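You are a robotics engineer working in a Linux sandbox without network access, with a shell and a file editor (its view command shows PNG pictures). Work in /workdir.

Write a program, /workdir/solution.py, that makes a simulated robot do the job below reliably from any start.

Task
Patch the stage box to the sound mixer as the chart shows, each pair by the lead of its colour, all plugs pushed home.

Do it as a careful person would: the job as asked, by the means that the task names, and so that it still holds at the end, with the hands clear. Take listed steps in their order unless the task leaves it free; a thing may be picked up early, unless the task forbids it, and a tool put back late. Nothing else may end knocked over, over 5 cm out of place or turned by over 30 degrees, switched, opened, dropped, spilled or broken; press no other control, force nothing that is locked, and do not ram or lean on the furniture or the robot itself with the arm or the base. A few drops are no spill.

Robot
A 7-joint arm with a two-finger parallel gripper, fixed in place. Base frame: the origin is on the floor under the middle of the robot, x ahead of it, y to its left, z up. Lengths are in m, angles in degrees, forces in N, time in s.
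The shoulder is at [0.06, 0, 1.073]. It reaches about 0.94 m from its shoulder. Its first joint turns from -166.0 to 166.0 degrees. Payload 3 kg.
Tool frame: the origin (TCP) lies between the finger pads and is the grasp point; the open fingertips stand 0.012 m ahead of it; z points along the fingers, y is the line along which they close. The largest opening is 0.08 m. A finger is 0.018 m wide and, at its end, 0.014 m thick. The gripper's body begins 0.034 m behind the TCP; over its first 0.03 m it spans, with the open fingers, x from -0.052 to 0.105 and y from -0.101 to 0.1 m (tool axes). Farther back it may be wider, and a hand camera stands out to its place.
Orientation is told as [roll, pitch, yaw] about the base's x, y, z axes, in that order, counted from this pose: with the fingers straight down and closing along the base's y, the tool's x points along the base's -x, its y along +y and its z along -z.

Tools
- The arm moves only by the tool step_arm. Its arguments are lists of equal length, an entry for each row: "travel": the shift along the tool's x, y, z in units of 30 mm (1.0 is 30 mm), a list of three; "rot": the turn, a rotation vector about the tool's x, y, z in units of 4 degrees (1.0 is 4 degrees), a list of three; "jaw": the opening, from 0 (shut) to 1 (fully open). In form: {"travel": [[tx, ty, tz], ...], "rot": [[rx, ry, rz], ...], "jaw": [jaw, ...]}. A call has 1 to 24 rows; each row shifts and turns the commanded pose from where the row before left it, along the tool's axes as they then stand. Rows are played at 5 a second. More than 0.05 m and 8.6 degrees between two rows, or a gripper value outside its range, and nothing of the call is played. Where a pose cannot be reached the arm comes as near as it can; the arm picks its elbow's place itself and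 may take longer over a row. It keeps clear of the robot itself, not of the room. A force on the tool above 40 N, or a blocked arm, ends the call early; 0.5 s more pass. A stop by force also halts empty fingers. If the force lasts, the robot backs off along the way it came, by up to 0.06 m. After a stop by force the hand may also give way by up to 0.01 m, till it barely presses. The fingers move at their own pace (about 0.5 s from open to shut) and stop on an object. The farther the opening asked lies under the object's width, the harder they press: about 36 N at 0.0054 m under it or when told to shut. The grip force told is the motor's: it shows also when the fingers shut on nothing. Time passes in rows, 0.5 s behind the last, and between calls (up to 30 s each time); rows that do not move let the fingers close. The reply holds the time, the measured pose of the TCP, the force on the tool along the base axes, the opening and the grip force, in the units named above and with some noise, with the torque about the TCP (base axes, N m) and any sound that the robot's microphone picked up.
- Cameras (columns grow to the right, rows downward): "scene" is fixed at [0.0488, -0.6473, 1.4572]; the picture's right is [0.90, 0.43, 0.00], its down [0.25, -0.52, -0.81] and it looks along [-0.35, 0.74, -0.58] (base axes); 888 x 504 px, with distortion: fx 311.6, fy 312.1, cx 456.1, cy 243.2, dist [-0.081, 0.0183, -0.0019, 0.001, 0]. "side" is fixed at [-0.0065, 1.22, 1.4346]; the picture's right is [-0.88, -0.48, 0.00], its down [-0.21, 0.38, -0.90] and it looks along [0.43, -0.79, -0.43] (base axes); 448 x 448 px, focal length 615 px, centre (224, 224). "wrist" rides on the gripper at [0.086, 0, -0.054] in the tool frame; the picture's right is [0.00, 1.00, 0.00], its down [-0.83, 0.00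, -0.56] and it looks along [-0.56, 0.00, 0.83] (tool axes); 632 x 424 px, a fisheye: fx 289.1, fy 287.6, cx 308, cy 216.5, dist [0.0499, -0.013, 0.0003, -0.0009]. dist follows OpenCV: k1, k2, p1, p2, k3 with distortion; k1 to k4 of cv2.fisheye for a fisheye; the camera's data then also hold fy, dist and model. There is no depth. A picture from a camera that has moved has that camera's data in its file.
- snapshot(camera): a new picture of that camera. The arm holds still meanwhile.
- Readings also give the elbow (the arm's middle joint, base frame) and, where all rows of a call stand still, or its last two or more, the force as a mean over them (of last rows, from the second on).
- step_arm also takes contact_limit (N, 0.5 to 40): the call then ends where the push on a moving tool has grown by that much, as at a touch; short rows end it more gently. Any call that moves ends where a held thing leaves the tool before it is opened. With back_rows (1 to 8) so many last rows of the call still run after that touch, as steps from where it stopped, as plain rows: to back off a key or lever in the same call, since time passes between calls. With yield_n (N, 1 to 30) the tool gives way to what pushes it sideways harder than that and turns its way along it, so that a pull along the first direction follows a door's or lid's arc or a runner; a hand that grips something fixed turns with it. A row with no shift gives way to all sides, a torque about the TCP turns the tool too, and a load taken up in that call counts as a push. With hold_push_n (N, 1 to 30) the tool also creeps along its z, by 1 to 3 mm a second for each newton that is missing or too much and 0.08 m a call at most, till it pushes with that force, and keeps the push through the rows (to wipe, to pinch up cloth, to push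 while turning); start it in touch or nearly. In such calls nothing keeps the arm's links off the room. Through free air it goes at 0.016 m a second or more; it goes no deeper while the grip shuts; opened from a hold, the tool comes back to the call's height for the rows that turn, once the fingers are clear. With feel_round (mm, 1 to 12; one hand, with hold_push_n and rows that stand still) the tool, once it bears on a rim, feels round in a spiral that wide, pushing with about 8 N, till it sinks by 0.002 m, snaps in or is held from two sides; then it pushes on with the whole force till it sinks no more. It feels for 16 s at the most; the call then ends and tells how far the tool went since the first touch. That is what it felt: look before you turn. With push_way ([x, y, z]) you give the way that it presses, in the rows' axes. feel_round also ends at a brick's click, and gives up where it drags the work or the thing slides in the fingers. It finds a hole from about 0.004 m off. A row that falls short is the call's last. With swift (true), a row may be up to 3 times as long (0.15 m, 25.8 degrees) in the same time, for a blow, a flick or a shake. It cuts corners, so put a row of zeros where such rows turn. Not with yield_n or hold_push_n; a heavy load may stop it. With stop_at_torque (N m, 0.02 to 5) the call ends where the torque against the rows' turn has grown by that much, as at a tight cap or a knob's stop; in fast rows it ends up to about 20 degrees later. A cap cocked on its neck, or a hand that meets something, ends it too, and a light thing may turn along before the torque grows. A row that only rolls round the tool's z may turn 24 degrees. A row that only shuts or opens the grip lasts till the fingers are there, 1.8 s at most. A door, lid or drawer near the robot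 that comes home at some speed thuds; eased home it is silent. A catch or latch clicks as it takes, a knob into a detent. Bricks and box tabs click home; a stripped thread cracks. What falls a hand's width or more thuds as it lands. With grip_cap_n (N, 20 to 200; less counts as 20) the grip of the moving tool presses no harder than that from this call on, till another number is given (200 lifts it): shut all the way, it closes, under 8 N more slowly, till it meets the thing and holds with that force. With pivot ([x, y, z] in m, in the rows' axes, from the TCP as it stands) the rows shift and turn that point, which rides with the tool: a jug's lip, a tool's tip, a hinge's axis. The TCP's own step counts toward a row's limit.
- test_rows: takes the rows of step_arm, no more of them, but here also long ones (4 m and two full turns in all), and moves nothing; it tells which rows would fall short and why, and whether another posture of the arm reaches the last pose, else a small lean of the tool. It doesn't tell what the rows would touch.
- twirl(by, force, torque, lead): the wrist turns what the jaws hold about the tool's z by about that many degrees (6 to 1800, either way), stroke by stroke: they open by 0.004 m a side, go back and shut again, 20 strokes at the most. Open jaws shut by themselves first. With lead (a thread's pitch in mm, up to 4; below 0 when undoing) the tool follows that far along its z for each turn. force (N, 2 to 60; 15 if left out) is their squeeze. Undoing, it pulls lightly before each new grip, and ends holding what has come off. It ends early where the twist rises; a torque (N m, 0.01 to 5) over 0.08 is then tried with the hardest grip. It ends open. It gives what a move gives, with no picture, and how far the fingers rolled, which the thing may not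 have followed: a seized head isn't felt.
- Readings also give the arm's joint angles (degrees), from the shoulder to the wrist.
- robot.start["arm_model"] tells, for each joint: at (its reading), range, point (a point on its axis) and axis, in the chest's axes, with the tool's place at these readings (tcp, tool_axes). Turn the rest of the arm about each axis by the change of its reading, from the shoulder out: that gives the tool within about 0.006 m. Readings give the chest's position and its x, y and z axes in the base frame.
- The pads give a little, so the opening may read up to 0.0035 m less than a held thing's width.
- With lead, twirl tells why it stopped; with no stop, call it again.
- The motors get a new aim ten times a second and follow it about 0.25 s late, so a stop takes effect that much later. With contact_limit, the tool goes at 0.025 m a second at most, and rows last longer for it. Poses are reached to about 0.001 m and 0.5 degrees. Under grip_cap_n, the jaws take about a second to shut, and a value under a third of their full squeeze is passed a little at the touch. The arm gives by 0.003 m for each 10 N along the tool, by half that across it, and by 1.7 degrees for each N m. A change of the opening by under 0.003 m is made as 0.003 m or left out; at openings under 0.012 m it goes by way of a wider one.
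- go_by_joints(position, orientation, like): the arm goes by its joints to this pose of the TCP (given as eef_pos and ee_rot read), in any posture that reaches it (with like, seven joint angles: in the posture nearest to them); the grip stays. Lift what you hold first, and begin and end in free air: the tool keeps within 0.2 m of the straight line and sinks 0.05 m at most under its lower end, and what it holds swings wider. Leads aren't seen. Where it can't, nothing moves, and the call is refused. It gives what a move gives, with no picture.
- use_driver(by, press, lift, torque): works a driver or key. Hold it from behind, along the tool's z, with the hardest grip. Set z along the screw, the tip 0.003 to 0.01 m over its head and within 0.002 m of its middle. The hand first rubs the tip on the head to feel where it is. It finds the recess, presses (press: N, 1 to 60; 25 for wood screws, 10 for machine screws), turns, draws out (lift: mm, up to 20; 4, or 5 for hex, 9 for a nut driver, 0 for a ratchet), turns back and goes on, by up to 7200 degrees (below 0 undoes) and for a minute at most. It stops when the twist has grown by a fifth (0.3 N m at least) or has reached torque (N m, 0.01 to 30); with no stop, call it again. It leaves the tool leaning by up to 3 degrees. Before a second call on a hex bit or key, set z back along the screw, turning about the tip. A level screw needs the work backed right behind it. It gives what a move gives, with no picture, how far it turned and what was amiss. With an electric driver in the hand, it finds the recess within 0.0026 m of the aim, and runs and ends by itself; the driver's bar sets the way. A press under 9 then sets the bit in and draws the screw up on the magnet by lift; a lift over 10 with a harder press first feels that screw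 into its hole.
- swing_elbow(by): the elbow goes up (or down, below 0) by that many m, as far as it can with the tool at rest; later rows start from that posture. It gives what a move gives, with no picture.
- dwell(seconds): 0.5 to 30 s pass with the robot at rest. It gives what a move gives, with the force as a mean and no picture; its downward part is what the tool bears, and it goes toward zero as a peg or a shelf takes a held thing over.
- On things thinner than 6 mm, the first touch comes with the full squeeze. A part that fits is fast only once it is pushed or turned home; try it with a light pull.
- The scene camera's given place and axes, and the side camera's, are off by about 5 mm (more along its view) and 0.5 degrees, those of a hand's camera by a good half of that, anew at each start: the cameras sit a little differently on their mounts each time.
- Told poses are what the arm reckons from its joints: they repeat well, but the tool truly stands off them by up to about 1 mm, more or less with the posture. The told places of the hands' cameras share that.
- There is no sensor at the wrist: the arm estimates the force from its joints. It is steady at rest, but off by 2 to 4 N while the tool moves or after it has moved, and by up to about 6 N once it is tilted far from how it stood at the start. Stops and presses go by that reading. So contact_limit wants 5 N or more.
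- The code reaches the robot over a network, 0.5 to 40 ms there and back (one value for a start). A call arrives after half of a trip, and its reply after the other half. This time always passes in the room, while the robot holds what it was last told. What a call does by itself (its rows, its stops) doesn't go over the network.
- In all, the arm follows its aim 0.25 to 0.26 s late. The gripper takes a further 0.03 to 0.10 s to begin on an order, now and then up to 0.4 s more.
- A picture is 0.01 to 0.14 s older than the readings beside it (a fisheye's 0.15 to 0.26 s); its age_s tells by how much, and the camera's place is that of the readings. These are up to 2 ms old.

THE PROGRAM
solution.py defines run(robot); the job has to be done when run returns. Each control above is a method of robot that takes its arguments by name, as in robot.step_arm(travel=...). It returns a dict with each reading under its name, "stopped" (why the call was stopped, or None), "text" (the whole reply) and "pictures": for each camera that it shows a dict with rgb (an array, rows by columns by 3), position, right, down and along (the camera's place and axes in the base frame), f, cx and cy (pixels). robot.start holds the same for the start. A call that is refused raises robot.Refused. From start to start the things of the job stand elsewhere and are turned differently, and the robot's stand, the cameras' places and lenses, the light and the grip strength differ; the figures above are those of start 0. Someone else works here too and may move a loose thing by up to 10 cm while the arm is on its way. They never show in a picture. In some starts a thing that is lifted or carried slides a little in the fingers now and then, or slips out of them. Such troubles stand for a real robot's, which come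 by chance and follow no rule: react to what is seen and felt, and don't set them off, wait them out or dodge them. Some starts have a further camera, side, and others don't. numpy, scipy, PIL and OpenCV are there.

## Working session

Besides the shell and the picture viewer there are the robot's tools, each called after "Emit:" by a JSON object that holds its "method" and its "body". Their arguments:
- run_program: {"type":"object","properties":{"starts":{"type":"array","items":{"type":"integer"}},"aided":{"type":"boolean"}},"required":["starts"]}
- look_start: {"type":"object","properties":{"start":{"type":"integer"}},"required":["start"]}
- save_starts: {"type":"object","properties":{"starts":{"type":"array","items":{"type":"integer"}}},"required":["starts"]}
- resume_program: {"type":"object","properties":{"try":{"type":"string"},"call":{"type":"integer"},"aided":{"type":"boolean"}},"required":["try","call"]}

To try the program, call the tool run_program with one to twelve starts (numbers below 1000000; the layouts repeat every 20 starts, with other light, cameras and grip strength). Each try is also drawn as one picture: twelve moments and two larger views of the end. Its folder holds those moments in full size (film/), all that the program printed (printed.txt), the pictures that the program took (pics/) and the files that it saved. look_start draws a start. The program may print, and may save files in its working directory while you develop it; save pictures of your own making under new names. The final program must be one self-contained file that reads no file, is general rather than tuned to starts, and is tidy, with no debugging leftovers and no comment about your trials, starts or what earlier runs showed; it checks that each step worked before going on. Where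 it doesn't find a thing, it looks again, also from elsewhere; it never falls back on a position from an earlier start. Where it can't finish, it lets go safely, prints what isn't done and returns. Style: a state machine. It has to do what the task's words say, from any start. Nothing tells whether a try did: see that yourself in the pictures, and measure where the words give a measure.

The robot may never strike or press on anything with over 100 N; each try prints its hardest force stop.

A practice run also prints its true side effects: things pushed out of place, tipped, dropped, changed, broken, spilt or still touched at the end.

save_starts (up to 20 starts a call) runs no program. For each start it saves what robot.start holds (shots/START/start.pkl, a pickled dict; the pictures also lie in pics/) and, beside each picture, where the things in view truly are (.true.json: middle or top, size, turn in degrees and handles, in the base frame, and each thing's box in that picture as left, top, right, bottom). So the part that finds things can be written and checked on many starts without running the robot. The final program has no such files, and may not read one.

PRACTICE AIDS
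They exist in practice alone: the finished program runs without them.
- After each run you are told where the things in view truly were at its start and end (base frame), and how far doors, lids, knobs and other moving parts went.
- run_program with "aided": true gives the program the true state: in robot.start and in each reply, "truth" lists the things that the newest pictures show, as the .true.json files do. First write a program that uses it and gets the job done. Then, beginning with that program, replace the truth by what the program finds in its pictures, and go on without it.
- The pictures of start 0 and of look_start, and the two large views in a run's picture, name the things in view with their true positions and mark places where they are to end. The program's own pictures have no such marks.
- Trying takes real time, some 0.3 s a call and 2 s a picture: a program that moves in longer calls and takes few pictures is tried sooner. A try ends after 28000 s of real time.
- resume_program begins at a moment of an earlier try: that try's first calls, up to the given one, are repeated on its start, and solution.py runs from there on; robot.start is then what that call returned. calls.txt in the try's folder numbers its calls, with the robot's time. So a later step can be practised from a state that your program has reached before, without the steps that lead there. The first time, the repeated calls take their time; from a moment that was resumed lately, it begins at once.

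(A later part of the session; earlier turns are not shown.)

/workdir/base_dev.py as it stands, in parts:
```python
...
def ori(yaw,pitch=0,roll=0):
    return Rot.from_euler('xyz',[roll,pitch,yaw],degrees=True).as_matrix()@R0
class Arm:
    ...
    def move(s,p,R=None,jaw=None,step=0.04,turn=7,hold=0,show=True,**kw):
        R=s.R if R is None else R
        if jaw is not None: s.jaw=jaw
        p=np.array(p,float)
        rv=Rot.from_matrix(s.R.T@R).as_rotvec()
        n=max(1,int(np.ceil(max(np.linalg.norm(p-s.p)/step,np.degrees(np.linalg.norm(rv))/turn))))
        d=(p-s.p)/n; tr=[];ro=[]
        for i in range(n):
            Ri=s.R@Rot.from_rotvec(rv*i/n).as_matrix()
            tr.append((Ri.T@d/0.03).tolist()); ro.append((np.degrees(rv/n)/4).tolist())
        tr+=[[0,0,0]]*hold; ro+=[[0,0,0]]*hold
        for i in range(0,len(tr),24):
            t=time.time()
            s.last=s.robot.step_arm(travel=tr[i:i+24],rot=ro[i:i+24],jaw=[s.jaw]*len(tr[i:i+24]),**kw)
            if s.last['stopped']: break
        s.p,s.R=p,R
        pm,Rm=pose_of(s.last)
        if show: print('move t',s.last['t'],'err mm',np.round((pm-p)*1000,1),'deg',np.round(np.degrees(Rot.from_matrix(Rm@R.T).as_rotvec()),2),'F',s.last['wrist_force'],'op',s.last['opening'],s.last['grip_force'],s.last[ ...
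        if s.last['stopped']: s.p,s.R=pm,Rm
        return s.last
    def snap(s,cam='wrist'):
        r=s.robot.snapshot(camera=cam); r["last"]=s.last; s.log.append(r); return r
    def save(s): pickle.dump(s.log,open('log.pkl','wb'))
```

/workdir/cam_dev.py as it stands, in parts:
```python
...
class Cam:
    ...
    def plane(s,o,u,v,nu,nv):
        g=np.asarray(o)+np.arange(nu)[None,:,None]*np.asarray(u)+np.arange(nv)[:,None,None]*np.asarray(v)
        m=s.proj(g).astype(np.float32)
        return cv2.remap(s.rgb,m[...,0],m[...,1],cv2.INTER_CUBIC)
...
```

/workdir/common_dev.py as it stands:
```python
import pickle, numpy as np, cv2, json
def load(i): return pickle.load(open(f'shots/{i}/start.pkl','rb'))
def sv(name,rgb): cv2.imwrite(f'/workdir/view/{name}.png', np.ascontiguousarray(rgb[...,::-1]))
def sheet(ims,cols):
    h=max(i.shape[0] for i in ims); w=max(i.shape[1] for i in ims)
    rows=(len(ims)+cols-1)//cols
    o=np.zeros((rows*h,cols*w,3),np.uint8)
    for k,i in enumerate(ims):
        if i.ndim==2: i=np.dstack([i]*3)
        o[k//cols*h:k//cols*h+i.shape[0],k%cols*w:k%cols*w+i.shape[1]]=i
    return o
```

Emit:
{"method": "run_program", "body": {"starts": [3,4,6,7,8,10,13,14,15,17,18,19], "aided": true}}

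```text
start 3: the program ran to its end; ended at 16 s after 16 calls; force stops 0; side effects: none; picture: runs/005_start3/film.png
truly, at the start (base frame, m): red lead middle [0.422, 0.549, 0.743]; red plug middle [0.224, 0.761, 0.747], turned -137.0 degrees; red plug middle [0.621, 0.339, 0.747], turned 44.0 degrees; yellow lead middle [0.416, 0.385, 0.743]; yellow plug middle [0.204, 0.583, 0.747], turned -135.0 degrees; yellow plug middle [0.628, 0.188, 0.747], turned 51.0 degrees; green lead middle [0.459, 0.566, 0.743]; green plug middle [0.258, 0.775, 0.747], turned -137.0 degrees; green plug middle [0.661, 0.358, 0.747], turned 45.0 degrees; blue lead middle [0.475, 0.431, 0.744]; blue plug middle [0.255, 0.62, 0.747], turned 44.0 degrees; blue plug middle [0.689, 0.236, 0.747], turned -132.0 degrees; white lead middle [0.539, 0.449, 0.743]; white plug middle [0.339, 0.659, 0.747], turned 53.0 degrees; white plug middle [0.74, 0.24, 0.747], turned 56.0 degrees; orange lead middle [0.387, 0.49, 0.743]
truly, at the end (base frame, m): red lead middle [0.422, 0.549, 0.743]; red plug middle [0.224, 0.761, 0.747], turned -137.0 degrees; red plug middle [0.621, 0.339, 0.747], turned 44.0 degrees; yellow lead middle [0.416, 0.385, 0.743]; yellow plug middle [0.204, 0.583, 0.747], turned -135.0 degrees; yellow plug middle [0.628, 0.188, 0.747], turned 51.0 degrees; green lead middle [0.459, 0.566, 0.743]; green plug middle [0.258, 0.775, 0.747], turned -137.0 degrees; green plug middle [0.661, 0.358, 0.747], turned 45.0 degrees; blue lead middle [0.475, 0.431, 0.744]; blue plug middle [0.255, 0.62, 0.747], turned 44.0 degrees; blue plug middle [0.689, 0.236, 0.747], turned -132.0 degrees; white lead middle [0.539, 0.449, 0.743]; white plug middle [0.339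, 0.659, 0.747], turned 53.0 degrees; white plug middle [0.74, 0.24, 0.747], turned 56.0 degrees; orange lead middle [0.387, 0.49, 0.743]
45 [0.4619 0.4759 0.747 ]

start 4: the program ran to its end; ended at 15 s after 16 calls; force stops 0; side effects: none; picture: runs/005_start4/film.png
truly, at the start (base frame, m): red lead middle [0.346, 0.512, 0.743]; red plug middle [0.137, 0.712, 0.747], turned -134.0 degrees; red plug middle [0.557, 0.312, 0.747], turned 47.0 degrees; yellow lead middle [0.43, 0.303, 0.743]; yellow plug middle [0.225, 0.509, 0.747], turned -137.0 degrees; yellow plug middle [0.635, 0.099, 0.747], turned 47.0 degrees; green lead middle [0.399, 0.579, 0.743]; green plug middle [0.23, 0.808, 0.747], turned 26.0 degrees; green plug middle [0.594, 0.365, 0.747], turned -143.0 degrees; blue lead middle [0.427, 0.417, 0.743]; blue plug middle [0.218, 0.618, 0.747], turned 55.0 degrees; blue plug middle [0.636, 0.216, 0.747], turned -136.0 degrees; white lead middle [0.484, 0.472, 0.743]; white plug middle [0.257, 0.652, 0.747], turned 59.0 degrees; white plug middle [0.711, 0.292, 0.747], turned -139.0 degrees; orange lead middle [0.273, 0.504, 0.743]
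truly, at the end (base frame, m): red lead middle [0.346, 0.512, 0.743]; red plug middle [0.137, 0.712, 0.747], turned -134.0 degrees; red plug middle [0.557, 0.312, 0.747], turned 47.0 degrees; yellow lead middle [0.43, 0.303, 0.743]; yellow plug middle [0.225, 0.509, 0.747], turned -137.0 degrees; yellow plug middle [0.635, 0.099, 0.747], turned 47.0 degrees; green lead middle [0.399, 0.579, 0.743]; green plug middle [0.23, 0.808, 0.747], turned 26.0 degrees; green plug middle [0.594, 0.365, 0.747], turned -143.0 degrees; blue lead middle [0.427, 0.417, 0.743]; blue plug middle [0.218, 0.618, 0.747], turned 55.0 degrees; blue plug middle [0.636, 0.216, 0.747], turned -136.0 degrees; white lead middle [0.484, 0.472, 0.743]; white plug middle [0.257, 0.652, 0.747], turned 59.0 degrees; white plug middle [0.711, 0.292, 0.747], turned -139.0 degrees; orange lead middle [0.273, 0.504, 0.743]
45 [0.42   0.4583 0.747 ]

start 6: the program ran to its end; ended at 17 s after 16 calls; force stops 0; side effects: none; picture: runs/005_start6/film.png
truly, at the start (base frame, m): red lead middle [0.4, 0.431, 0.743]; red plug middle [0.201, 0.642, 0.747], turned -137.0 degrees; red plug middle [0.6, 0.221, 0.747], turned 44.0 degrees; yellow lead middle [0.45, 0.194, 0.747]; yellow plug middle [0.252, 0.404, 0.747], turned 38.0 degrees; yellow plug middle [0.663, 0.001, 0.747], turned -135.0 degrees; green lead middle [0.442, 0.479, 0.743]; green plug middle [0.244, 0.69, 0.747], turned -137.0 degrees; green plug middle [0.643, 0.27, 0.747], turned 44.0 degrees; blue lead middle [0.415, 0.272, 0.745]; blue plug middle [0.21, 0.468, 0.747], turned 62.0 degrees; blue plug middle [0.601, 0.052, 0.747], turned -130.0 degrees; white lead middle [0.506, 0.365, 0.743]; white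 plug middle [0.295, 0.564, 0.747], turned 56.0 degrees; white plug middle [0.718, 0.167, 0.747], turned 59.0 degrees; orange lead middle [0.391, 0.365, 0.743]
truly, at the end (base frame, m): red lead middle [0.4, 0.431, 0.743]; red plug middle [0.201, 0.642, 0.747], turned -137.0 degrees; red plug middle [0.6, 0.221, 0.747], turned 44.0 degrees; yellow lead middle [0.45, 0.194, 0.747]; yellow plug middle [0.252, 0.404, 0.747], turned 38.0 degrees; yellow plug middle [0.663, 0.001, 0.747], turned -135.0 degrees; green lead middle [0.442, 0.479, 0.743]; green plug middle [0.244, 0.69, 0.747], turned -137.0 degrees; green plug middle [0.643, 0.27, 0.747], turned 44.0 degrees; blue lead middle [0.415, 0.272, 0.745]; blue plug middle [0.21, 0.468, 0.747], turned 62.0 degrees; blue plug middle [0.601, 0.052, 0.747], turned -130.0 degrees; white lead middle [0.506, 0.365, 0.743]; white plug middle [0.295, 0.564, 0.747], turned 56.0 degrees; white plug middle [0.718, 0.167, 0.747], turned 59.0 degrees; orange lead middle [0.391, 0.365, 0.743]
45 [0.4427 0.3479 0.747 ]

start 7: the program ran to its end; ended at 17 s after 16 calls; force stops 0; side effects: none; picture: runs/005_start7/film.png
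truly, at the start (base frame, m): red lead middle [0.4, 0.561, 0.744]; red plug middle [0.243, 0.804, 0.747], turned -147.0 degrees; red plug middle [0.528, 0.304, 0.747], turned -1.0 degrees; yellow lead middle [0.385, 0.346, 0.743]; yellow plug middle [0.174, 0.545, 0.747], turned -135.0 degrees; yellow plug middle [0.597, 0.148, 0.747], turned 49.0 degrees; green lead middle [0.419, 0.518, 0.744]; green plug middle [0.2, 0.708, 0.747], turned -133.0 degrees; green plug middle [0.636, 0.326, 0.747], turned 48.0 degrees; blue lead middle [0.528, 0.376, 0.743]; blue plug middle [0.314, 0.56, 0.749], turned 125.0 degrees; blue plug middle [0.757, 0.202, 0.747], turned 54.0 degrees; white lead middle [0.481, 0.416, 0.744]; white plug middle [0.26, 0.589, 0.748], turned 75.0 degrees; white plug middle [0.682, 0.209, 0.747], turned -132.0 degrees; orange lead middle [0.352, 0.468, 0.743]
truly, at the end (base frame, m): red lead middle [0.4, 0.561, 0.744]; red plug middle [0.243, 0.804, 0.747], turned -147.0 degrees; red plug middle [0.528, 0.304, 0.747], turned -1.0 degrees; yellow lead middle [0.385, 0.346, 0.743]; yellow plug middle [0.174, 0.545, 0.747], turned -135.0 degrees; yellow plug middle [0.597, 0.148, 0.747], turned 49.0 degrees; green lead middle [0.419, 0.518, 0.744]; green plug middle [0.2, 0.708, 0.747], turned -133.0 degrees; green plug middle [0.636, 0.326, 0.747], turned 48.0 degrees; blue lead middle [0.528, 0.376, 0.743]; blue plug middle [0.314, 0.56, 0.749], turned 125.0 degrees; blue plug middle [0.757, 0.202, 0.747], turned 54.0 degrees; white lead middle [0.481, 0.416, 0.744]; white plug middle [0.26, 0.589, 0.748], turned 75.0 degrees; white plug middle [0.682, 0.209, 0.747], turned -132.0 degrees; orange lead middle [0.352, 0.468, 0.743]
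45 [0.4391 0.4395 0.7473]

start 8: the program ran to its end; ended at 18 s after 16 calls; force stops 0; side effects: none; picture: runs/005_start8/film.png
truly, at the start (base frame, m): red lead middle [0.346, 0.53, 0.744]; red plug middle [0.144, 0.738, 0.747], turned -135.0 degrees; red plug middle [0.547, 0.321, 0.747], turned 47.0 degrees; yellow lead middle [0.368, 0.384, 0.743]; yellow plug middle [0.149, 0.575, 0.747], turned -133.0 degrees; yellow plug middle [0.587, 0.194, 0.747], turned 52.0 degrees; green lead middle [0.391, 0.589, 0.744]; green plug middle [0.195, 0.8, 0.747], turned -138.0 degrees; green plug middle [0.582, 0.373, 0.747], turned 47.0 degrees; blue lead middle [0.491, 0.426, 0.743]; blue plug middle [0.248, 0.584, 0.747], turned 57.0 degrees; blue plug middle [0.733, 0.267, 0.747], turned -125.0 degrees; white lead middle [0.544, 0.447, 0.743]; white plug middle [0.3, 0.602, 0.747], turned 52.0 degrees; white plug middle [0.781, 0.281, 0.747], turned -124.0 degrees; orange lead middle [0.33, 0.473, 0.743]
truly, at the end (base frame, m): red lead middle [0.346, 0.53, 0.744]; red plug middle [0.144, 0.738, 0.747], turned -135.0 degrees; red plug middle [0.547, 0.321, 0.747], turned 47.0 degrees; yellow lead middle [0.368, 0.384, 0.743]; yellow plug middle [0.149, 0.575, 0.747], turned -133.0 degrees; yellow plug middle [0.587, 0.194, 0.747], turned 52.0 degrees; green lead middle [0.391, 0.589, 0.744]; green plug middle [0.195, 0.8, 0.747], turned -138.0 degrees; green plug middle [0.582, 0.373, 0.747], turned 47.0 degrees; blue lead middle [0.491, 0.426, 0.743]; blue plug middle [0.248, 0.584, 0.747], turned 57.0 degrees; blue plug middle [0.733, 0.267, 0.747], turned -125.0 degrees; white lead middle [0.544, 0.447, 0.743]; white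 plug middle [0.3, 0.602, 0.747], turned 52.0 degrees; white plug middle [0.781, 0.281, 0.747], turned -124.0 degrees; orange lead middle [0.33, 0.473, 0.743]
45 [0.4266 0.4735 0.747 ]

start 10: the program ran to its end; ended at 15 s after 16 calls; force stops 0; side effects: none; picture: runs/005_start10/film.png
truly, at the start (base frame, m): red lead middle [0.374, 0.574, 0.743]; red plug middle [0.174, 0.785, 0.747], turned -136.0 degrees; red plug middle [0.581, 0.37, 0.747], turned 48.0 degrees; yellow lead middle [0.399, 0.415, 0.743]; yellow plug middle [0.19, 0.616, 0.747], turned -135.0 degrees; yellow plug middle [0.61, 0.216, 0.747], turned 49.0 degrees; green lead middle [0.415, 0.621, 0.743]; green plug middle [0.208, 0.824, 0.747], turned -135.0 degrees; green plug middle [0.624, 0.419, 0.747], turned 46.0 degrees; blue lead middle [0.46, 0.432, 0.743]; blue plug middle [0.264, 0.647, 0.747], turned 56.0 degrees; blue plug middle [0.655, 0.218, 0.747], turned -140.0 degrees; white lead middle [0.479, 0.488, 0.743]; white plug middle [0.276, 0.695, 0.747], turned 54.0 degrees; white plug middle [0.682, 0.281, 0.747], turned 51.0 degrees; orange lead middle [0.339, 0.541, 0.743]
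truly, at the end (base frame, m): red lead middle [0.374, 0.574, 0.743]; red plug middle [0.174, 0.785, 0.747], turned -136.0 degrees; red plug middle [0.581, 0.37, 0.747], turned 48.0 degrees; yellow lead middle [0.399, 0.415, 0.743]; yellow plug middle [0.19, 0.616, 0.747], turned -135.0 degrees; yellow plug middle [0.61, 0.216, 0.747], turned 49.0 degrees; green lead middle [0.415, 0.621, 0.743]; green plug middle [0.208, 0.824, 0.747], turned -135.0 degrees; green plug middle [0.624, 0.419, 0.747], turned 46.0 degrees; blue lead middle [0.46, 0.432, 0.743]; blue plug middle [0.264, 0.647, 0.747], turned 56.0 degrees; blue plug middle [0.655, 0.218, 0.747], turned -140.0 degrees; white lead middle [0.479, 0.488, 0.743]; white plug middle [0.276, 0.695, 0.747], turned 54.0 degrees; white plug middle [0.682, 0.281, 0.747], turned 51.0 degrees; orange lead middle [0.339, 0.541, 0.743]
45 [0.4264 0.5071 0.747 ]

start 13: the program ran to its end; ended at 15 s after 16 calls; force stops 0; side effects: none; picture: runs/005_start13/film.png
truly, at the start (base frame, m): red lead middle [0.287, 0.576, 0.743]; red plug middle [0.074, 0.773, 0.747], turned -133.0 degrees; red plug middle [0.502, 0.381, 0.747], turned 49.0 degrees; yellow lead middle [0.438, 0.378, 0.745]; yellow plug middle [0.203, 0.54, 0.747], turned 46.0 degrees; yellow plug middle [0.661, 0.2, 0.747], turned -139.0 degrees; green lead middle [0.338, 0.591, 0.745]; green plug middle [0.146, 0.805, 0.747], turned -132.0 degrees; green plug middle [0.481, 0.342, 0.747], turned 18.0 degrees; blue lead middle [0.392, 0.417, 0.743]; blue plug middle [0.2, 0.634, 0.747], turned 47.0 degrees; blue plug middle [0.585, 0.201, 0.747], turned -140.0 degrees; white lead middle [0.483, 0.469, 0.743]; white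 plug middle [0.263, 0.658, 0.747], turned 50.0 degrees; white plug middle [0.704, 0.281, 0.747], turned 123.0 degrees; orange lead middle [0.296, 0.471, 0.743]
truly, at the end (base frame, m): red lead middle [0.287, 0.576, 0.743]; red plug middle [0.074, 0.773, 0.747], turned -133.0 degrees; red plug middle [0.502, 0.381, 0.747], turned 49.0 degrees; yellow lead middle [0.438, 0.378, 0.745]; yellow plug middle [0.203, 0.54, 0.747], turned 46.0 degrees; yellow plug middle [0.661, 0.2, 0.747], turned -139.0 degrees; green lead middle [0.338, 0.591, 0.745]; green plug middle [0.146, 0.805, 0.747], turned -132.0 degrees; green plug middle [0.481, 0.342, 0.747], turned 18.0 degrees; blue lead middle [0.392, 0.417, 0.743]; blue plug middle [0.2, 0.634, 0.747], turned 47.0 degrees; blue plug middle [0.585, 0.201, 0.747], turned -140.0 degrees; white lead middle [0.483, 0.469, 0.743]; white plug middle [0.263, 0.658, 0.747], turned 50.0 degrees; white plug middle [0.704, 0.281, 0.747], turned 123.0 degrees; orange lead middle [0.296, 0.471, 0.743]
45 [0.3819 0.4815 0.747 ]

start 14: the program ran to its end; ended at 18 s after 16 calls; force stops 0; side effects: none; picture: runs/005_start14/film.png
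truly, at the start (base frame, m): red lead middle [0.321, 0.435, 0.744]; red plug middle [0.112, 0.63, 0.747], turned -140.0 degrees; red plug middle [0.573, 0.303, 0.747], turned -11.0 degrees; yellow lead middle [0.265, 0.326, 0.743]; yellow plug middle [0.062, 0.533, 0.747], turned -137.0 degrees; yellow plug middle [0.47, 0.121, 0.747], turned 47.0 degrees; green lead middle [0.376, 0.466, 0.743]; green plug middle [0.169, 0.668, 0.747], turned -134.0 degrees; green plug middle [0.586, 0.266, 0.747], turned 48.0 degrees; blue lead middle [0.401, 0.315, 0.743]; blue plug middle [0.197, 0.52, 0.747], turned 49.0 degrees; blue plug middle [0.615, 0.118, 0.747], turned -136.0 degrees; white lead middle [0.423, 0.356, 0.743]; white plug middle [0.207, 0.549, 0.747], turned 52.0 degrees; white plug middle [0.638, 0.161, 0.747], turned -139.0 degrees; orange lead middle [0.311, 0.356, 0.743]
truly, at the end (base frame, m): red lead middle [0.321, 0.435, 0.744]; red plug middle [0.112, 0.63, 0.747], turned -140.0 degrees; red plug middle [0.573, 0.303, 0.747], turned -11.0 degrees; yellow lead middle [0.265, 0.326, 0.743]; yellow plug middle [0.062, 0.533, 0.747], turned -137.0 degrees; yellow plug middle [0.47, 0.121, 0.747], turned 47.0 degrees; green lead middle [0.376, 0.466, 0.743]; green plug middle [0.169, 0.668, 0.747], turned -134.0 degrees; green plug middle [0.586, 0.266, 0.747], turned 48.0 degrees; blue lead middle [0.401, 0.315, 0.743]; blue plug middle [0.197, 0.52, 0.747], turned 49.0 degrees; blue plug middle [0.615, 0.118, 0.747], turned -136.0 degrees; white lead middle [0.423, 0.356, 0.743]; white plug middle [0.207, 0.549, 0.747], turned 52.0 degrees; white plug middle [0.638, 0.161, 0.747], turned -139.0 degrees; orange lead middle [0.311, 0.356,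 0.743]
45 [0.3629 0.3869 0.747 ]

start 15: the program ran to its end; ended at 16 s after 16 calls; force stops 0; side effects: none; picture: runs/005_start15/film.png
truly, at the start (base frame, m): red lead middle [0.383, 0.578, 0.744]; red plug middle [0.211, 0.811, 0.747], turned -144.0 degrees; red plug middle [0.588, 0.376, 0.747], turned 52.0 degrees; yellow lead middle [0.415, 0.315, 0.743]; yellow plug middle [0.215, 0.526, 0.747], turned -138.0 degrees; yellow plug middle [0.615, 0.106, 0.747], turned 46.0 degrees; green lead middle [0.38, 0.586, 0.743]; green plug middle [0.165, 0.78, 0.747], turned -133.0 degrees; green plug middle [0.61, 0.411, 0.747], turned 58.0 degrees; blue lead middle [0.411, 0.428, 0.743]; blue plug middle [0.198, 0.625, 0.747], turned 78.0 degrees; blue plug middle [0.594, 0.206, 0.747], turned -154.0 degrees; white lead middle [0.506, 0.387, 0.743]; white plug middle [0.321, 0.61, 0.747], turned -140.0 degrees; white plug middle [0.693, 0.167, 0.747], turned 37.0 degrees; orange lead middle [0.333, 0.435, 0.743]
truly, at the end (base frame, m): red lead middle [0.383, 0.578, 0.744]; red plug middle [0.211, 0.811, 0.747], turned -144.0 degrees; red plug middle [0.588, 0.376, 0.747], turned 52.0 degrees; yellow lead middle [0.415, 0.315, 0.743]; yellow plug middle [0.215, 0.526, 0.747], turned -138.0 degrees; yellow plug middle [0.615, 0.106, 0.747], turned 46.0 degrees; green lead middle [0.38, 0.586, 0.743]; green plug middle [0.165, 0.78, 0.747], turned -133.0 degrees; green plug middle [0.61, 0.411, 0.747], turned 58.0 degrees; blue lead middle [0.411, 0.428, 0.743]; blue plug middle [0.198, 0.625, 0.747], turned 78.0 degrees; blue plug middle [0.594, 0.206, 0.747], turned -154.0 degrees; white lead middle [0.506, 0.387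, 0.743]; white plug middle [0.321, 0.61, 0.747], turned -140.0 degrees; white plug middle [0.693, 0.167, 0.747], turned 37.0 degrees; orange lead middle [0.333, 0.435, 0.743]
45 [0.421  0.4618 0.747 ]

start 17: the program ran to its end; ended at 15 s after 16 calls; force stops 0; side effects: none; picture: runs/005_start17/film.png
truly, at the start (base frame, m): red lead middle [0.404, 0.531, 0.743]; red plug middle [0.198, 0.735, 0.747], turned -135.0 degrees; red plug middle [0.612, 0.329, 0.747], turned 46.0 degrees; yellow lead middle [0.4, 0.413, 0.743]; yellow plug middle [0.196, 0.62, 0.747], turned -138.0 degrees; yellow plug middle [0.604, 0.208, 0.747], turned 56.0 degrees; green lead middle [0.464, 0.61, 0.744]; green plug middle [0.274, 0.829, 0.747], turned -139.0 degrees; green plug middle [0.616, 0.368, 0.747], turned 8.0 degrees; blue lead middle [0.481, 0.402, 0.743]; blue plug middle [0.278, 0.61, 0.747], turned 54.0 degrees; blue plug middle [0.681, 0.192, 0.747], turned -139.0 degrees; white lead middle [0.553, 0.485, 0.743]; white plug middle [0.328, 0.668, 0.747], turned -137.0 degrees; white plug middle [0.778, 0.302, 0.747], turned 52.0 degrees; orange lead middle [0.328, 0.511, 0.744]
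truly, at the end (base frame, m): red lead middle [0.404, 0.531, 0.743]; red plug middle [0.198, 0.735, 0.747], turned -135.0 degrees; red plug middle [0.612, 0.329, 0.747], turned 46.0 degrees; yellow lead middle [0.4, 0.413, 0.743]; yellow plug middle [0.196, 0.62, 0.747], turned -138.0 degrees; yellow plug middle [0.604, 0.208, 0.747], turned 56.0 degrees; green lead middle [0.464, 0.61, 0.744]; green plug middle [0.274, 0.829, 0.747], turned -139.0 degrees; green plug middle [0.616, 0.368, 0.747], turned 8.0 degrees; blue lead middle [0.481, 0.402, 0.743]; blue plug middle [0.278, 0.61, 0.747], turned 54.0 degrees; blue plug middle [0.681, 0.192, 0.747], turned -139.0 degrees; white lead middle [0.553, 0.485, 0.743]; white plug middle [0.328, 0.668, 0.747], turned -137.0 degrees; white plug middle [0.778, 0.302, 0.747], turned 52.0 degrees; orange lead middle [0.328, 0.511, 0.744]
45 [0.4565 0.4861 0.747 ]

start 18: the program ran to its end; ended at 16 s after 16 calls; force stops 0; side effects: none; picture: runs/005_start18/film.png
truly, at the start (base frame, m): red lead middle [0.405, 0.518, 0.745]; red plug middle [0.232, 0.75, 0.747], turned 32.0 degrees; red plug middle [0.552, 0.273, 0.747], turned -141.0 degrees; yellow lead middle [0.421, 0.381, 0.743]; yellow plug middle [0.215, 0.585, 0.747], turned -139.0 degrees; yellow plug middle [0.628, 0.178, 0.747], turned 54.0 degrees; green lead middle [0.504, 0.536, 0.743]; green plug middle [0.3, 0.741, 0.747], turned -135.0 degrees; green plug middle [0.71, 0.332, 0.747], turned 46.0 degrees; blue lead middle [0.552, 0.386, 0.743]; blue plug middle [0.332, 0.575, 0.747], turned 63.0 degrees; blue plug middle [0.772, 0.198, 0.747], turned -134.0 degrees; white lead middle [0.487, 0.481, 0.743]; white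 plug middle [0.294, 0.698, 0.747], turned 40.0 degrees; white plug middle [0.658, 0.249, 0.747], turned -145.0 degrees; orange lead middle [0.376, 0.507, 0.743]
truly, at the end (base frame, m): red lead middle [0.405, 0.518, 0.745]; red plug middle [0.232, 0.75, 0.747], turned 32.0 degrees; red plug middle [0.552, 0.273, 0.747], turned -141.0 degrees; yellow lead middle [0.421, 0.381, 0.743]; yellow plug middle [0.215, 0.585, 0.747], turned -139.0 degrees; yellow plug middle [0.628, 0.178, 0.747], turned 54.0 degrees; green lead middle [0.504, 0.536, 0.743]; green plug middle [0.3, 0.741, 0.747], turned -135.0 degrees; green plug middle [0.71, 0.332, 0.747], turned 46.0 degrees; blue lead middle [0.552, 0.386, 0.743]; blue plug middle [0.332, 0.575, 0.747], turned 63.0 degrees; blue plug middle [0.772, 0.198, 0.747], turned -134.0 degrees; white lead middle [0.487, 0.481, 0.743]; white plug middle [0.294, 0.698, 0.747], turned 40.0 degrees; white plug middle [0.658, 0.249, 0.747], turned -145.0 degrees; orange lead middle [0.376, 0.507, 0.743]
45 [0.4693 0.4579 0.747 ]

start 19: the program ran to its end; ended at 16 s after 16 calls; force stops 0; side effects: none; picture: runs/005_start19/film.png
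truly, at the start (base frame, m): red lead middle [0.357, 0.532, 0.743]; red plug middle [0.159, 0.744, 0.747], turned -137.0 degrees; red plug middle [0.557, 0.322, 0.747], turned 44.0 degrees; yellow lead middle [0.326, 0.409, 0.743]; yellow plug middle [0.122, 0.615, 0.747], turned -137.0 degrees; yellow plug middle [0.53, 0.203, 0.747], turned 47.0 degrees; green lead middle [0.39, 0.577, 0.743]; green plug middle [0.196, 0.793, 0.747], turned -138.0 degrees; green plug middle [0.585, 0.363, 0.747], turned 43.0 degrees; blue lead middle [0.405, 0.419, 0.743]; blue plug middle [0.198, 0.623, 0.747], turned -137.0 degrees; blue plug middle [0.611, 0.215, 0.747], turned -139.0 degrees; white lead middle [0.492, 0.499, 0.743]; white plug middle [0.286, 0.703, 0.747], turned 54.0 degrees; white plug middle [0.698, 0.295, 0.747], turned 57.0 degrees; orange lead middle [0.308, 0.494, 0.743]
truly, at the end (base frame, m): red lead middle [0.357, 0.532, 0.743]; red plug middle [0.159, 0.744, 0.747], turned -137.0 degrees; red plug middle [0.557, 0.322, 0.747], turned 44.0 degrees; yellow lead middle [0.326, 0.409, 0.743]; yellow plug middle [0.122, 0.615, 0.747], turned -137.0 degrees; yellow plug middle [0.53, 0.203, 0.747], turned 47.0 degrees; green lead middle [0.39, 0.577, 0.743]; green plug middle [0.196, 0.793, 0.747], turned -138.0 degrees; green plug middle [0.585, 0.363, 0.747], turned 43.0 degrees; blue lead middle [0.405, 0.419, 0.743]; blue plug middle [0.198, 0.623, 0.747], turned -137.0 degrees; blue plug middle [0.611, 0.215, 0.747], turned -139.0 degrees; white lead middle [0.492, 0.499, 0.743]; white plug middle [0.286, 0.703, 0.747], turned 54.0 degrees; white plug middle [0.698, 0.295, 0.747], turned 57.0 degrees; orange lead middle [0.308, 0.494,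 0.743]
45 [0.3942 0.4876 0.747 ]
```

```bash
cd /workdir; cat >> common_dev.py <<'E'
import glob,os,re
def surveys():
    o={}
    for f in sorted(glob.glob('/workdir/runs/00[45]_start*/log.pkl')):
        o[int(re.search(r'start(\d+)',f).group(1))]=f
    return dict(sorted(o.items()))
E
cat > t2.py <<'E'
from common_dev import *
from cam_dev import *
ims=[]
for k,f in surveys().items():
    L=pickle.load(open(f,'rb'))
    c=Cam(L[2]['pictures']['wrist']); yaw=0 if k==0 else np.pi/4
    n=np.array([np.cos(yaw),np.sin(yaw),0]); l=np.array([-n[1],n[0],0]); p=np.array(L[2]['last']['eef_pos']); p[2]=0.747
    im=c.plane(p+n*.25+l*.48,-l*.0015,-n*.0015,640,300).copy()
    o=p+n*.25+l*.48; b=np.array([.06,0,.747])-o
    cv2.circle(im,(int(-b@l/.0015),int(-b@n/.0015)),int(.79/.0015),(255,0,255),1)
    cv2.putText(im,str(k),(5,290),0,.8,(255,255,0),2)
    ims.append(im)
sv('a',sheet(ims,3))
E
python3 t2.py
```

```text
(no output)
```

View /workdir/view/a.png

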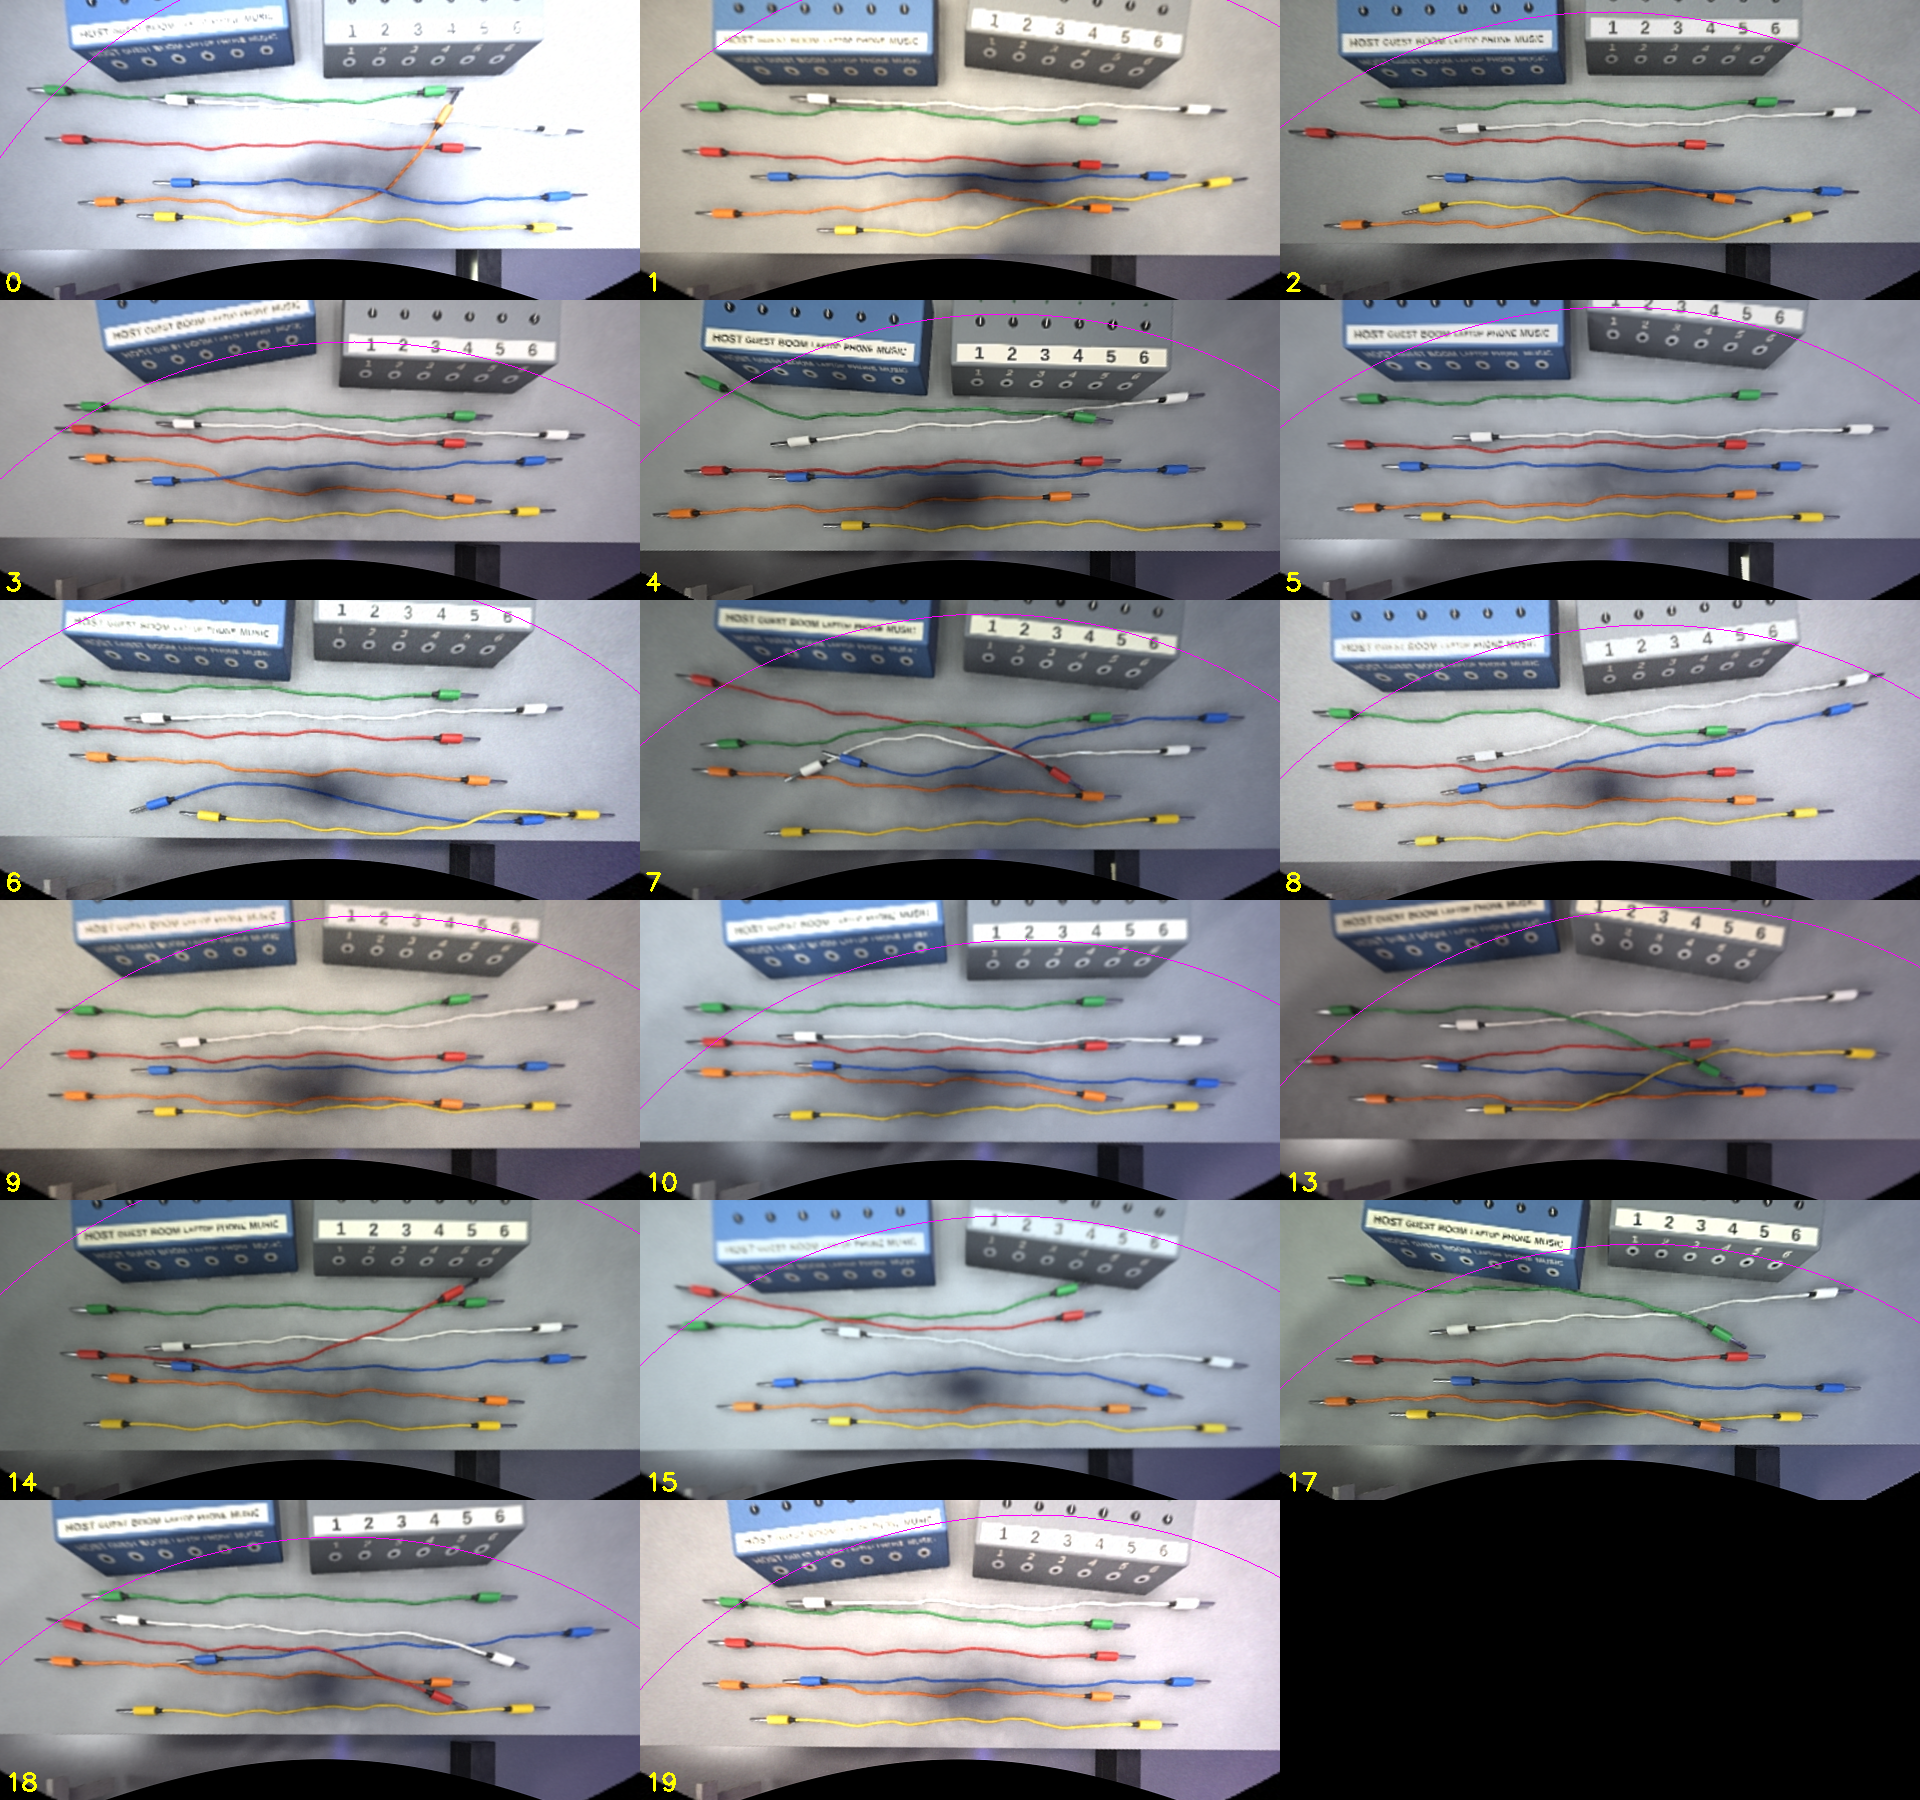

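```bash
cd /workdir; sed -i "s/show=False/show=True/" base_dev.py; cat base_dev.py > solution.py; cat >> solution.py <<'E'
def plug(r,name,near):
    t=min([t for t in r['truth'] if t['name']==name],key=lambda t:np.linalg.norm(np.array(t['centre'][:2])-near[:2]))
    return t['centre'],t['yaw'],t['tilt']
def endgrip(a,name,b,yaw,pitch,dest,dyaw,gap=0.0040):
    R=ori(yaw,pitch); z=R[:,2]; b=np.array(b); g=b-z*(0.012+gap)
    a.move(g-z*0.02+[0,0,.06],R,jaw=0.55,hold=1,show=False); a.snap()
    a.move(g-z*0.02,step=.02,show=False)
    a.move(g,step=0.005,hold=2); a.snap()
    a.move(g,jaw=0,hold=4,grip_cap_n=20); a.snap()
    a.move(g+[0,0,.03],step=0.008,hold=2); r=a.snap(); print(plug(r,name,g))
    a.move(g+[0,0,.03]+dest,ori(yaw+dyaw,pitch),step=0.015,turn=5,hold=2); r=a.snap(); print(plug(r,name,g))
    a.move(g+[0,0,.002]+dest,step=0.01,hold=1)
    a.move(a.p,jaw=0.55,hold=2,show=False)
    a.move(a.p+[0,0,.08],step=0.02,hold=1,show=False); r=a.snap(); print(plug(r,name,g))
def run(robot):
    a=Arm(robot)
    endgrip(a,'red plug',[0.5457,0.5255,0.747],0,0,np.array([-0.04,0.02,0]),30)
    a.move([0.5,0.37,0.9],ori(90),show=False)
    a.move([0.5,0.37,0.9],ori(180,30),show=False)
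    endgrip(a,'white plug',[0.6035,0.3715,0.747],177,30,np.array([-0.10,0.0,0]),-40)
    a.move([0.4,0.5,1.0],ori(90),show=False)
    a.move([0.2,0.72,1.13],ori(28),jaw=0.3,hold=2); a.snap('side')
    a.move([0.2,0.72,1.13],ori(118),hold=2); a.snap('side')
    a.save()
E
```

```text
(no output)
```

Emit:
{"method": "run_program", "body": {"starts": [0], "aided": true}}

```text
start 0: the program ran to its end; ended at 46 s after 37 calls; force stops 0; side effects: none; picture: runs/006_start0/film.png
truly, at the start (base frame, m): red lead middle [0.538, 0.246, 0.743]; red plug middle [0.546, 0.536, 0.747], turned 178.0 degrees; red plug middle [0.531, -0.044, 0.747], turned -2.0 degrees; yellow lead middle [0.421, 0.11, 0.743]; yellow plug middle [0.43, 0.4, 0.747], turned 176.0 degrees; yellow plug middle [0.412, -0.18, 0.747], turned 2.0 degrees; green lead middle [0.611, 0.271, 0.743]; green plug middle [0.619, 0.561, 0.747], turned 177.0 degrees; green plug middle [0.617, -0.018, 0.747], turned 5.0 degrees; blue lead middle [0.468, 0.087, 0.744]; blue plug middle [0.481, 0.376, 0.747], turned 0.0 degrees; blue plug middle [0.459, -0.202, 0.747], turned -177.0 degrees; white lead middle [0.583, 0.093, 0.743]; white plug middle [0.604, 0.382, 0.747], turned -3.0 degrees; white plug middle [0.558, -0.196, 0.747], turned 175.0 degrees; orange lead middle [0.461, 0.205, 0.744]
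truly, at the end (base frame, m): red lead middle [0.537, 0.274, 0.743]; red plug middle [0.501, 0.558, 0.747], turned -161.0 degrees; red plug middle [0.532, -0.016, 0.747], turned 11.0 degrees; yellow lead middle [0.42, 0.11, 0.743]; yellow plug middle [0.43, 0.4, 0.747], turned 176.0 degrees; yellow plug middle [0.412, -0.18, 0.747], turned 3.0 degrees; green lead middle [0.611, 0.271, 0.743]; green plug middle [0.618, 0.561, 0.747], turned 174.0 degrees; green plug middle [0.617, -0.018, 0.747], turned 12.0 degrees; blue lead middle [0.467, 0.086, 0.744]; blue plug middle [0.48, 0.375, 0.747], turned 1.0 degrees; blue plug middle [0.459, -0.202, 0.747], turned -177.0 degrees; white lead middle [0.531, 0.108, 0.744]; white plug middle [0.496, 0.393, 0.747], turned -5.0 degrees; white plug middle [0.563, -0.177, 0.747], turned 175.0 degrees; orange lead middle [0.46, 0.207, 0.744]
move t 6.2 err mm [-0.3  0.4  0.2] deg [ 0.  -0.1  0. ] F [4.0, 0.8, 1.7] op 0.044 0.1 None []
move t 8.4 err mm [0.1 0.6 0.9] deg [ 0.1 -0.1  0. ] F [3.6, 0.7, 2.9] op 0.029 21.0 None []
move t 10.1 err mm [-0.5  0.2  0.3] deg [ 0.1 -0.1  0. ] F [2.8, -1.4, 0.7] op 0.029 21.5 None []
([0.545, 0.535, 0.776], 178.0, 90)
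move t 12.2 err mm [0.1 0.5 0.1] deg [ 0.01 -0.22 -0.1 ] F [2.9, -0.8, -0.3] op 0.029 20.8 None []
([0.501, 0.555, 0.776], -151.0, 90)
move t 13.5 err mm [-0.3  0.3 -0.1] deg [ 0.01 -0.22 -0.1 ] F [3.0, -1.1, 2.1] op 0.029 21.2 None []
([0.502, 0.558, 0.747], -159.0, 90)
move t 26.1 err mm [-0.3  0.7  0.3] deg [-0.17  0.11  0.  ] F [-0.2, -1.0, 0.5] op 0.044 0.1 None []
move t 28.2 err mm [-0.2  0.7  0.6] deg [-0.17  0.11  0.  ] F [-0.5, -1.2, 0.4] op 0.0291 17.2 None []
move t 29.9 err mm [-0.1  0.3  0.4] deg [-0.17  0.11  0.  ] F [0.0, -1.4, -1.6] op 0.0291 17.2 None []
([0.604, 0.382, 0.777], -2.0, 90)
move t 32.6 err mm [0.4 0.3 0.3] deg [-0.2  -0.22  0.  ] F [1.8, -0.8, 0.2] op 0.0291 17.1 None []
([0.509, 0.373, 0.777], -41.0, 90)
move t 33.9 err mm [1.1 0.6 6. ] deg [-0.19  0.04  0.1 ] F [0.7, -5.3, 16.2] op 0.0291 17.3 None []
([0.496, 0.393, 0.747], -5.0, 90)
move t 42.1 err mm [-0.4  0.3 -0.4] deg [ 0.18 -0.13 -0.1 ] F [4.1, 0.3, 1.2] op 0.0255 0.0 None []
move t 45.6 err mm [-0.2 -0.2 -0.3] deg [ 0.04  0.14 -0.1 ] F [2.7, -0.3, 0.6] op 0.0255 0.0 None []
```

```bash
cd /workdir; D=$(ls -d runs/*_start0 | tail -1); python3 -c "
from common_dev import *
L=pickle.load(open('$D/log.pkl','rb'))
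sv('a',sheet([s['pictures']['wrist']['rgb'][::-1,::-1][:260,80:550] for s in L if 'wrist' in s['pictures']],4))
sv('b',sheet([cv2.resize(s['pictures']['side']['rgb'],None,fx=2,fy=2,interpolation=cv2.INTER_CUBIC) for s in L if 'side' in s['pictures']],2))
"
```

```text
(no output)
```

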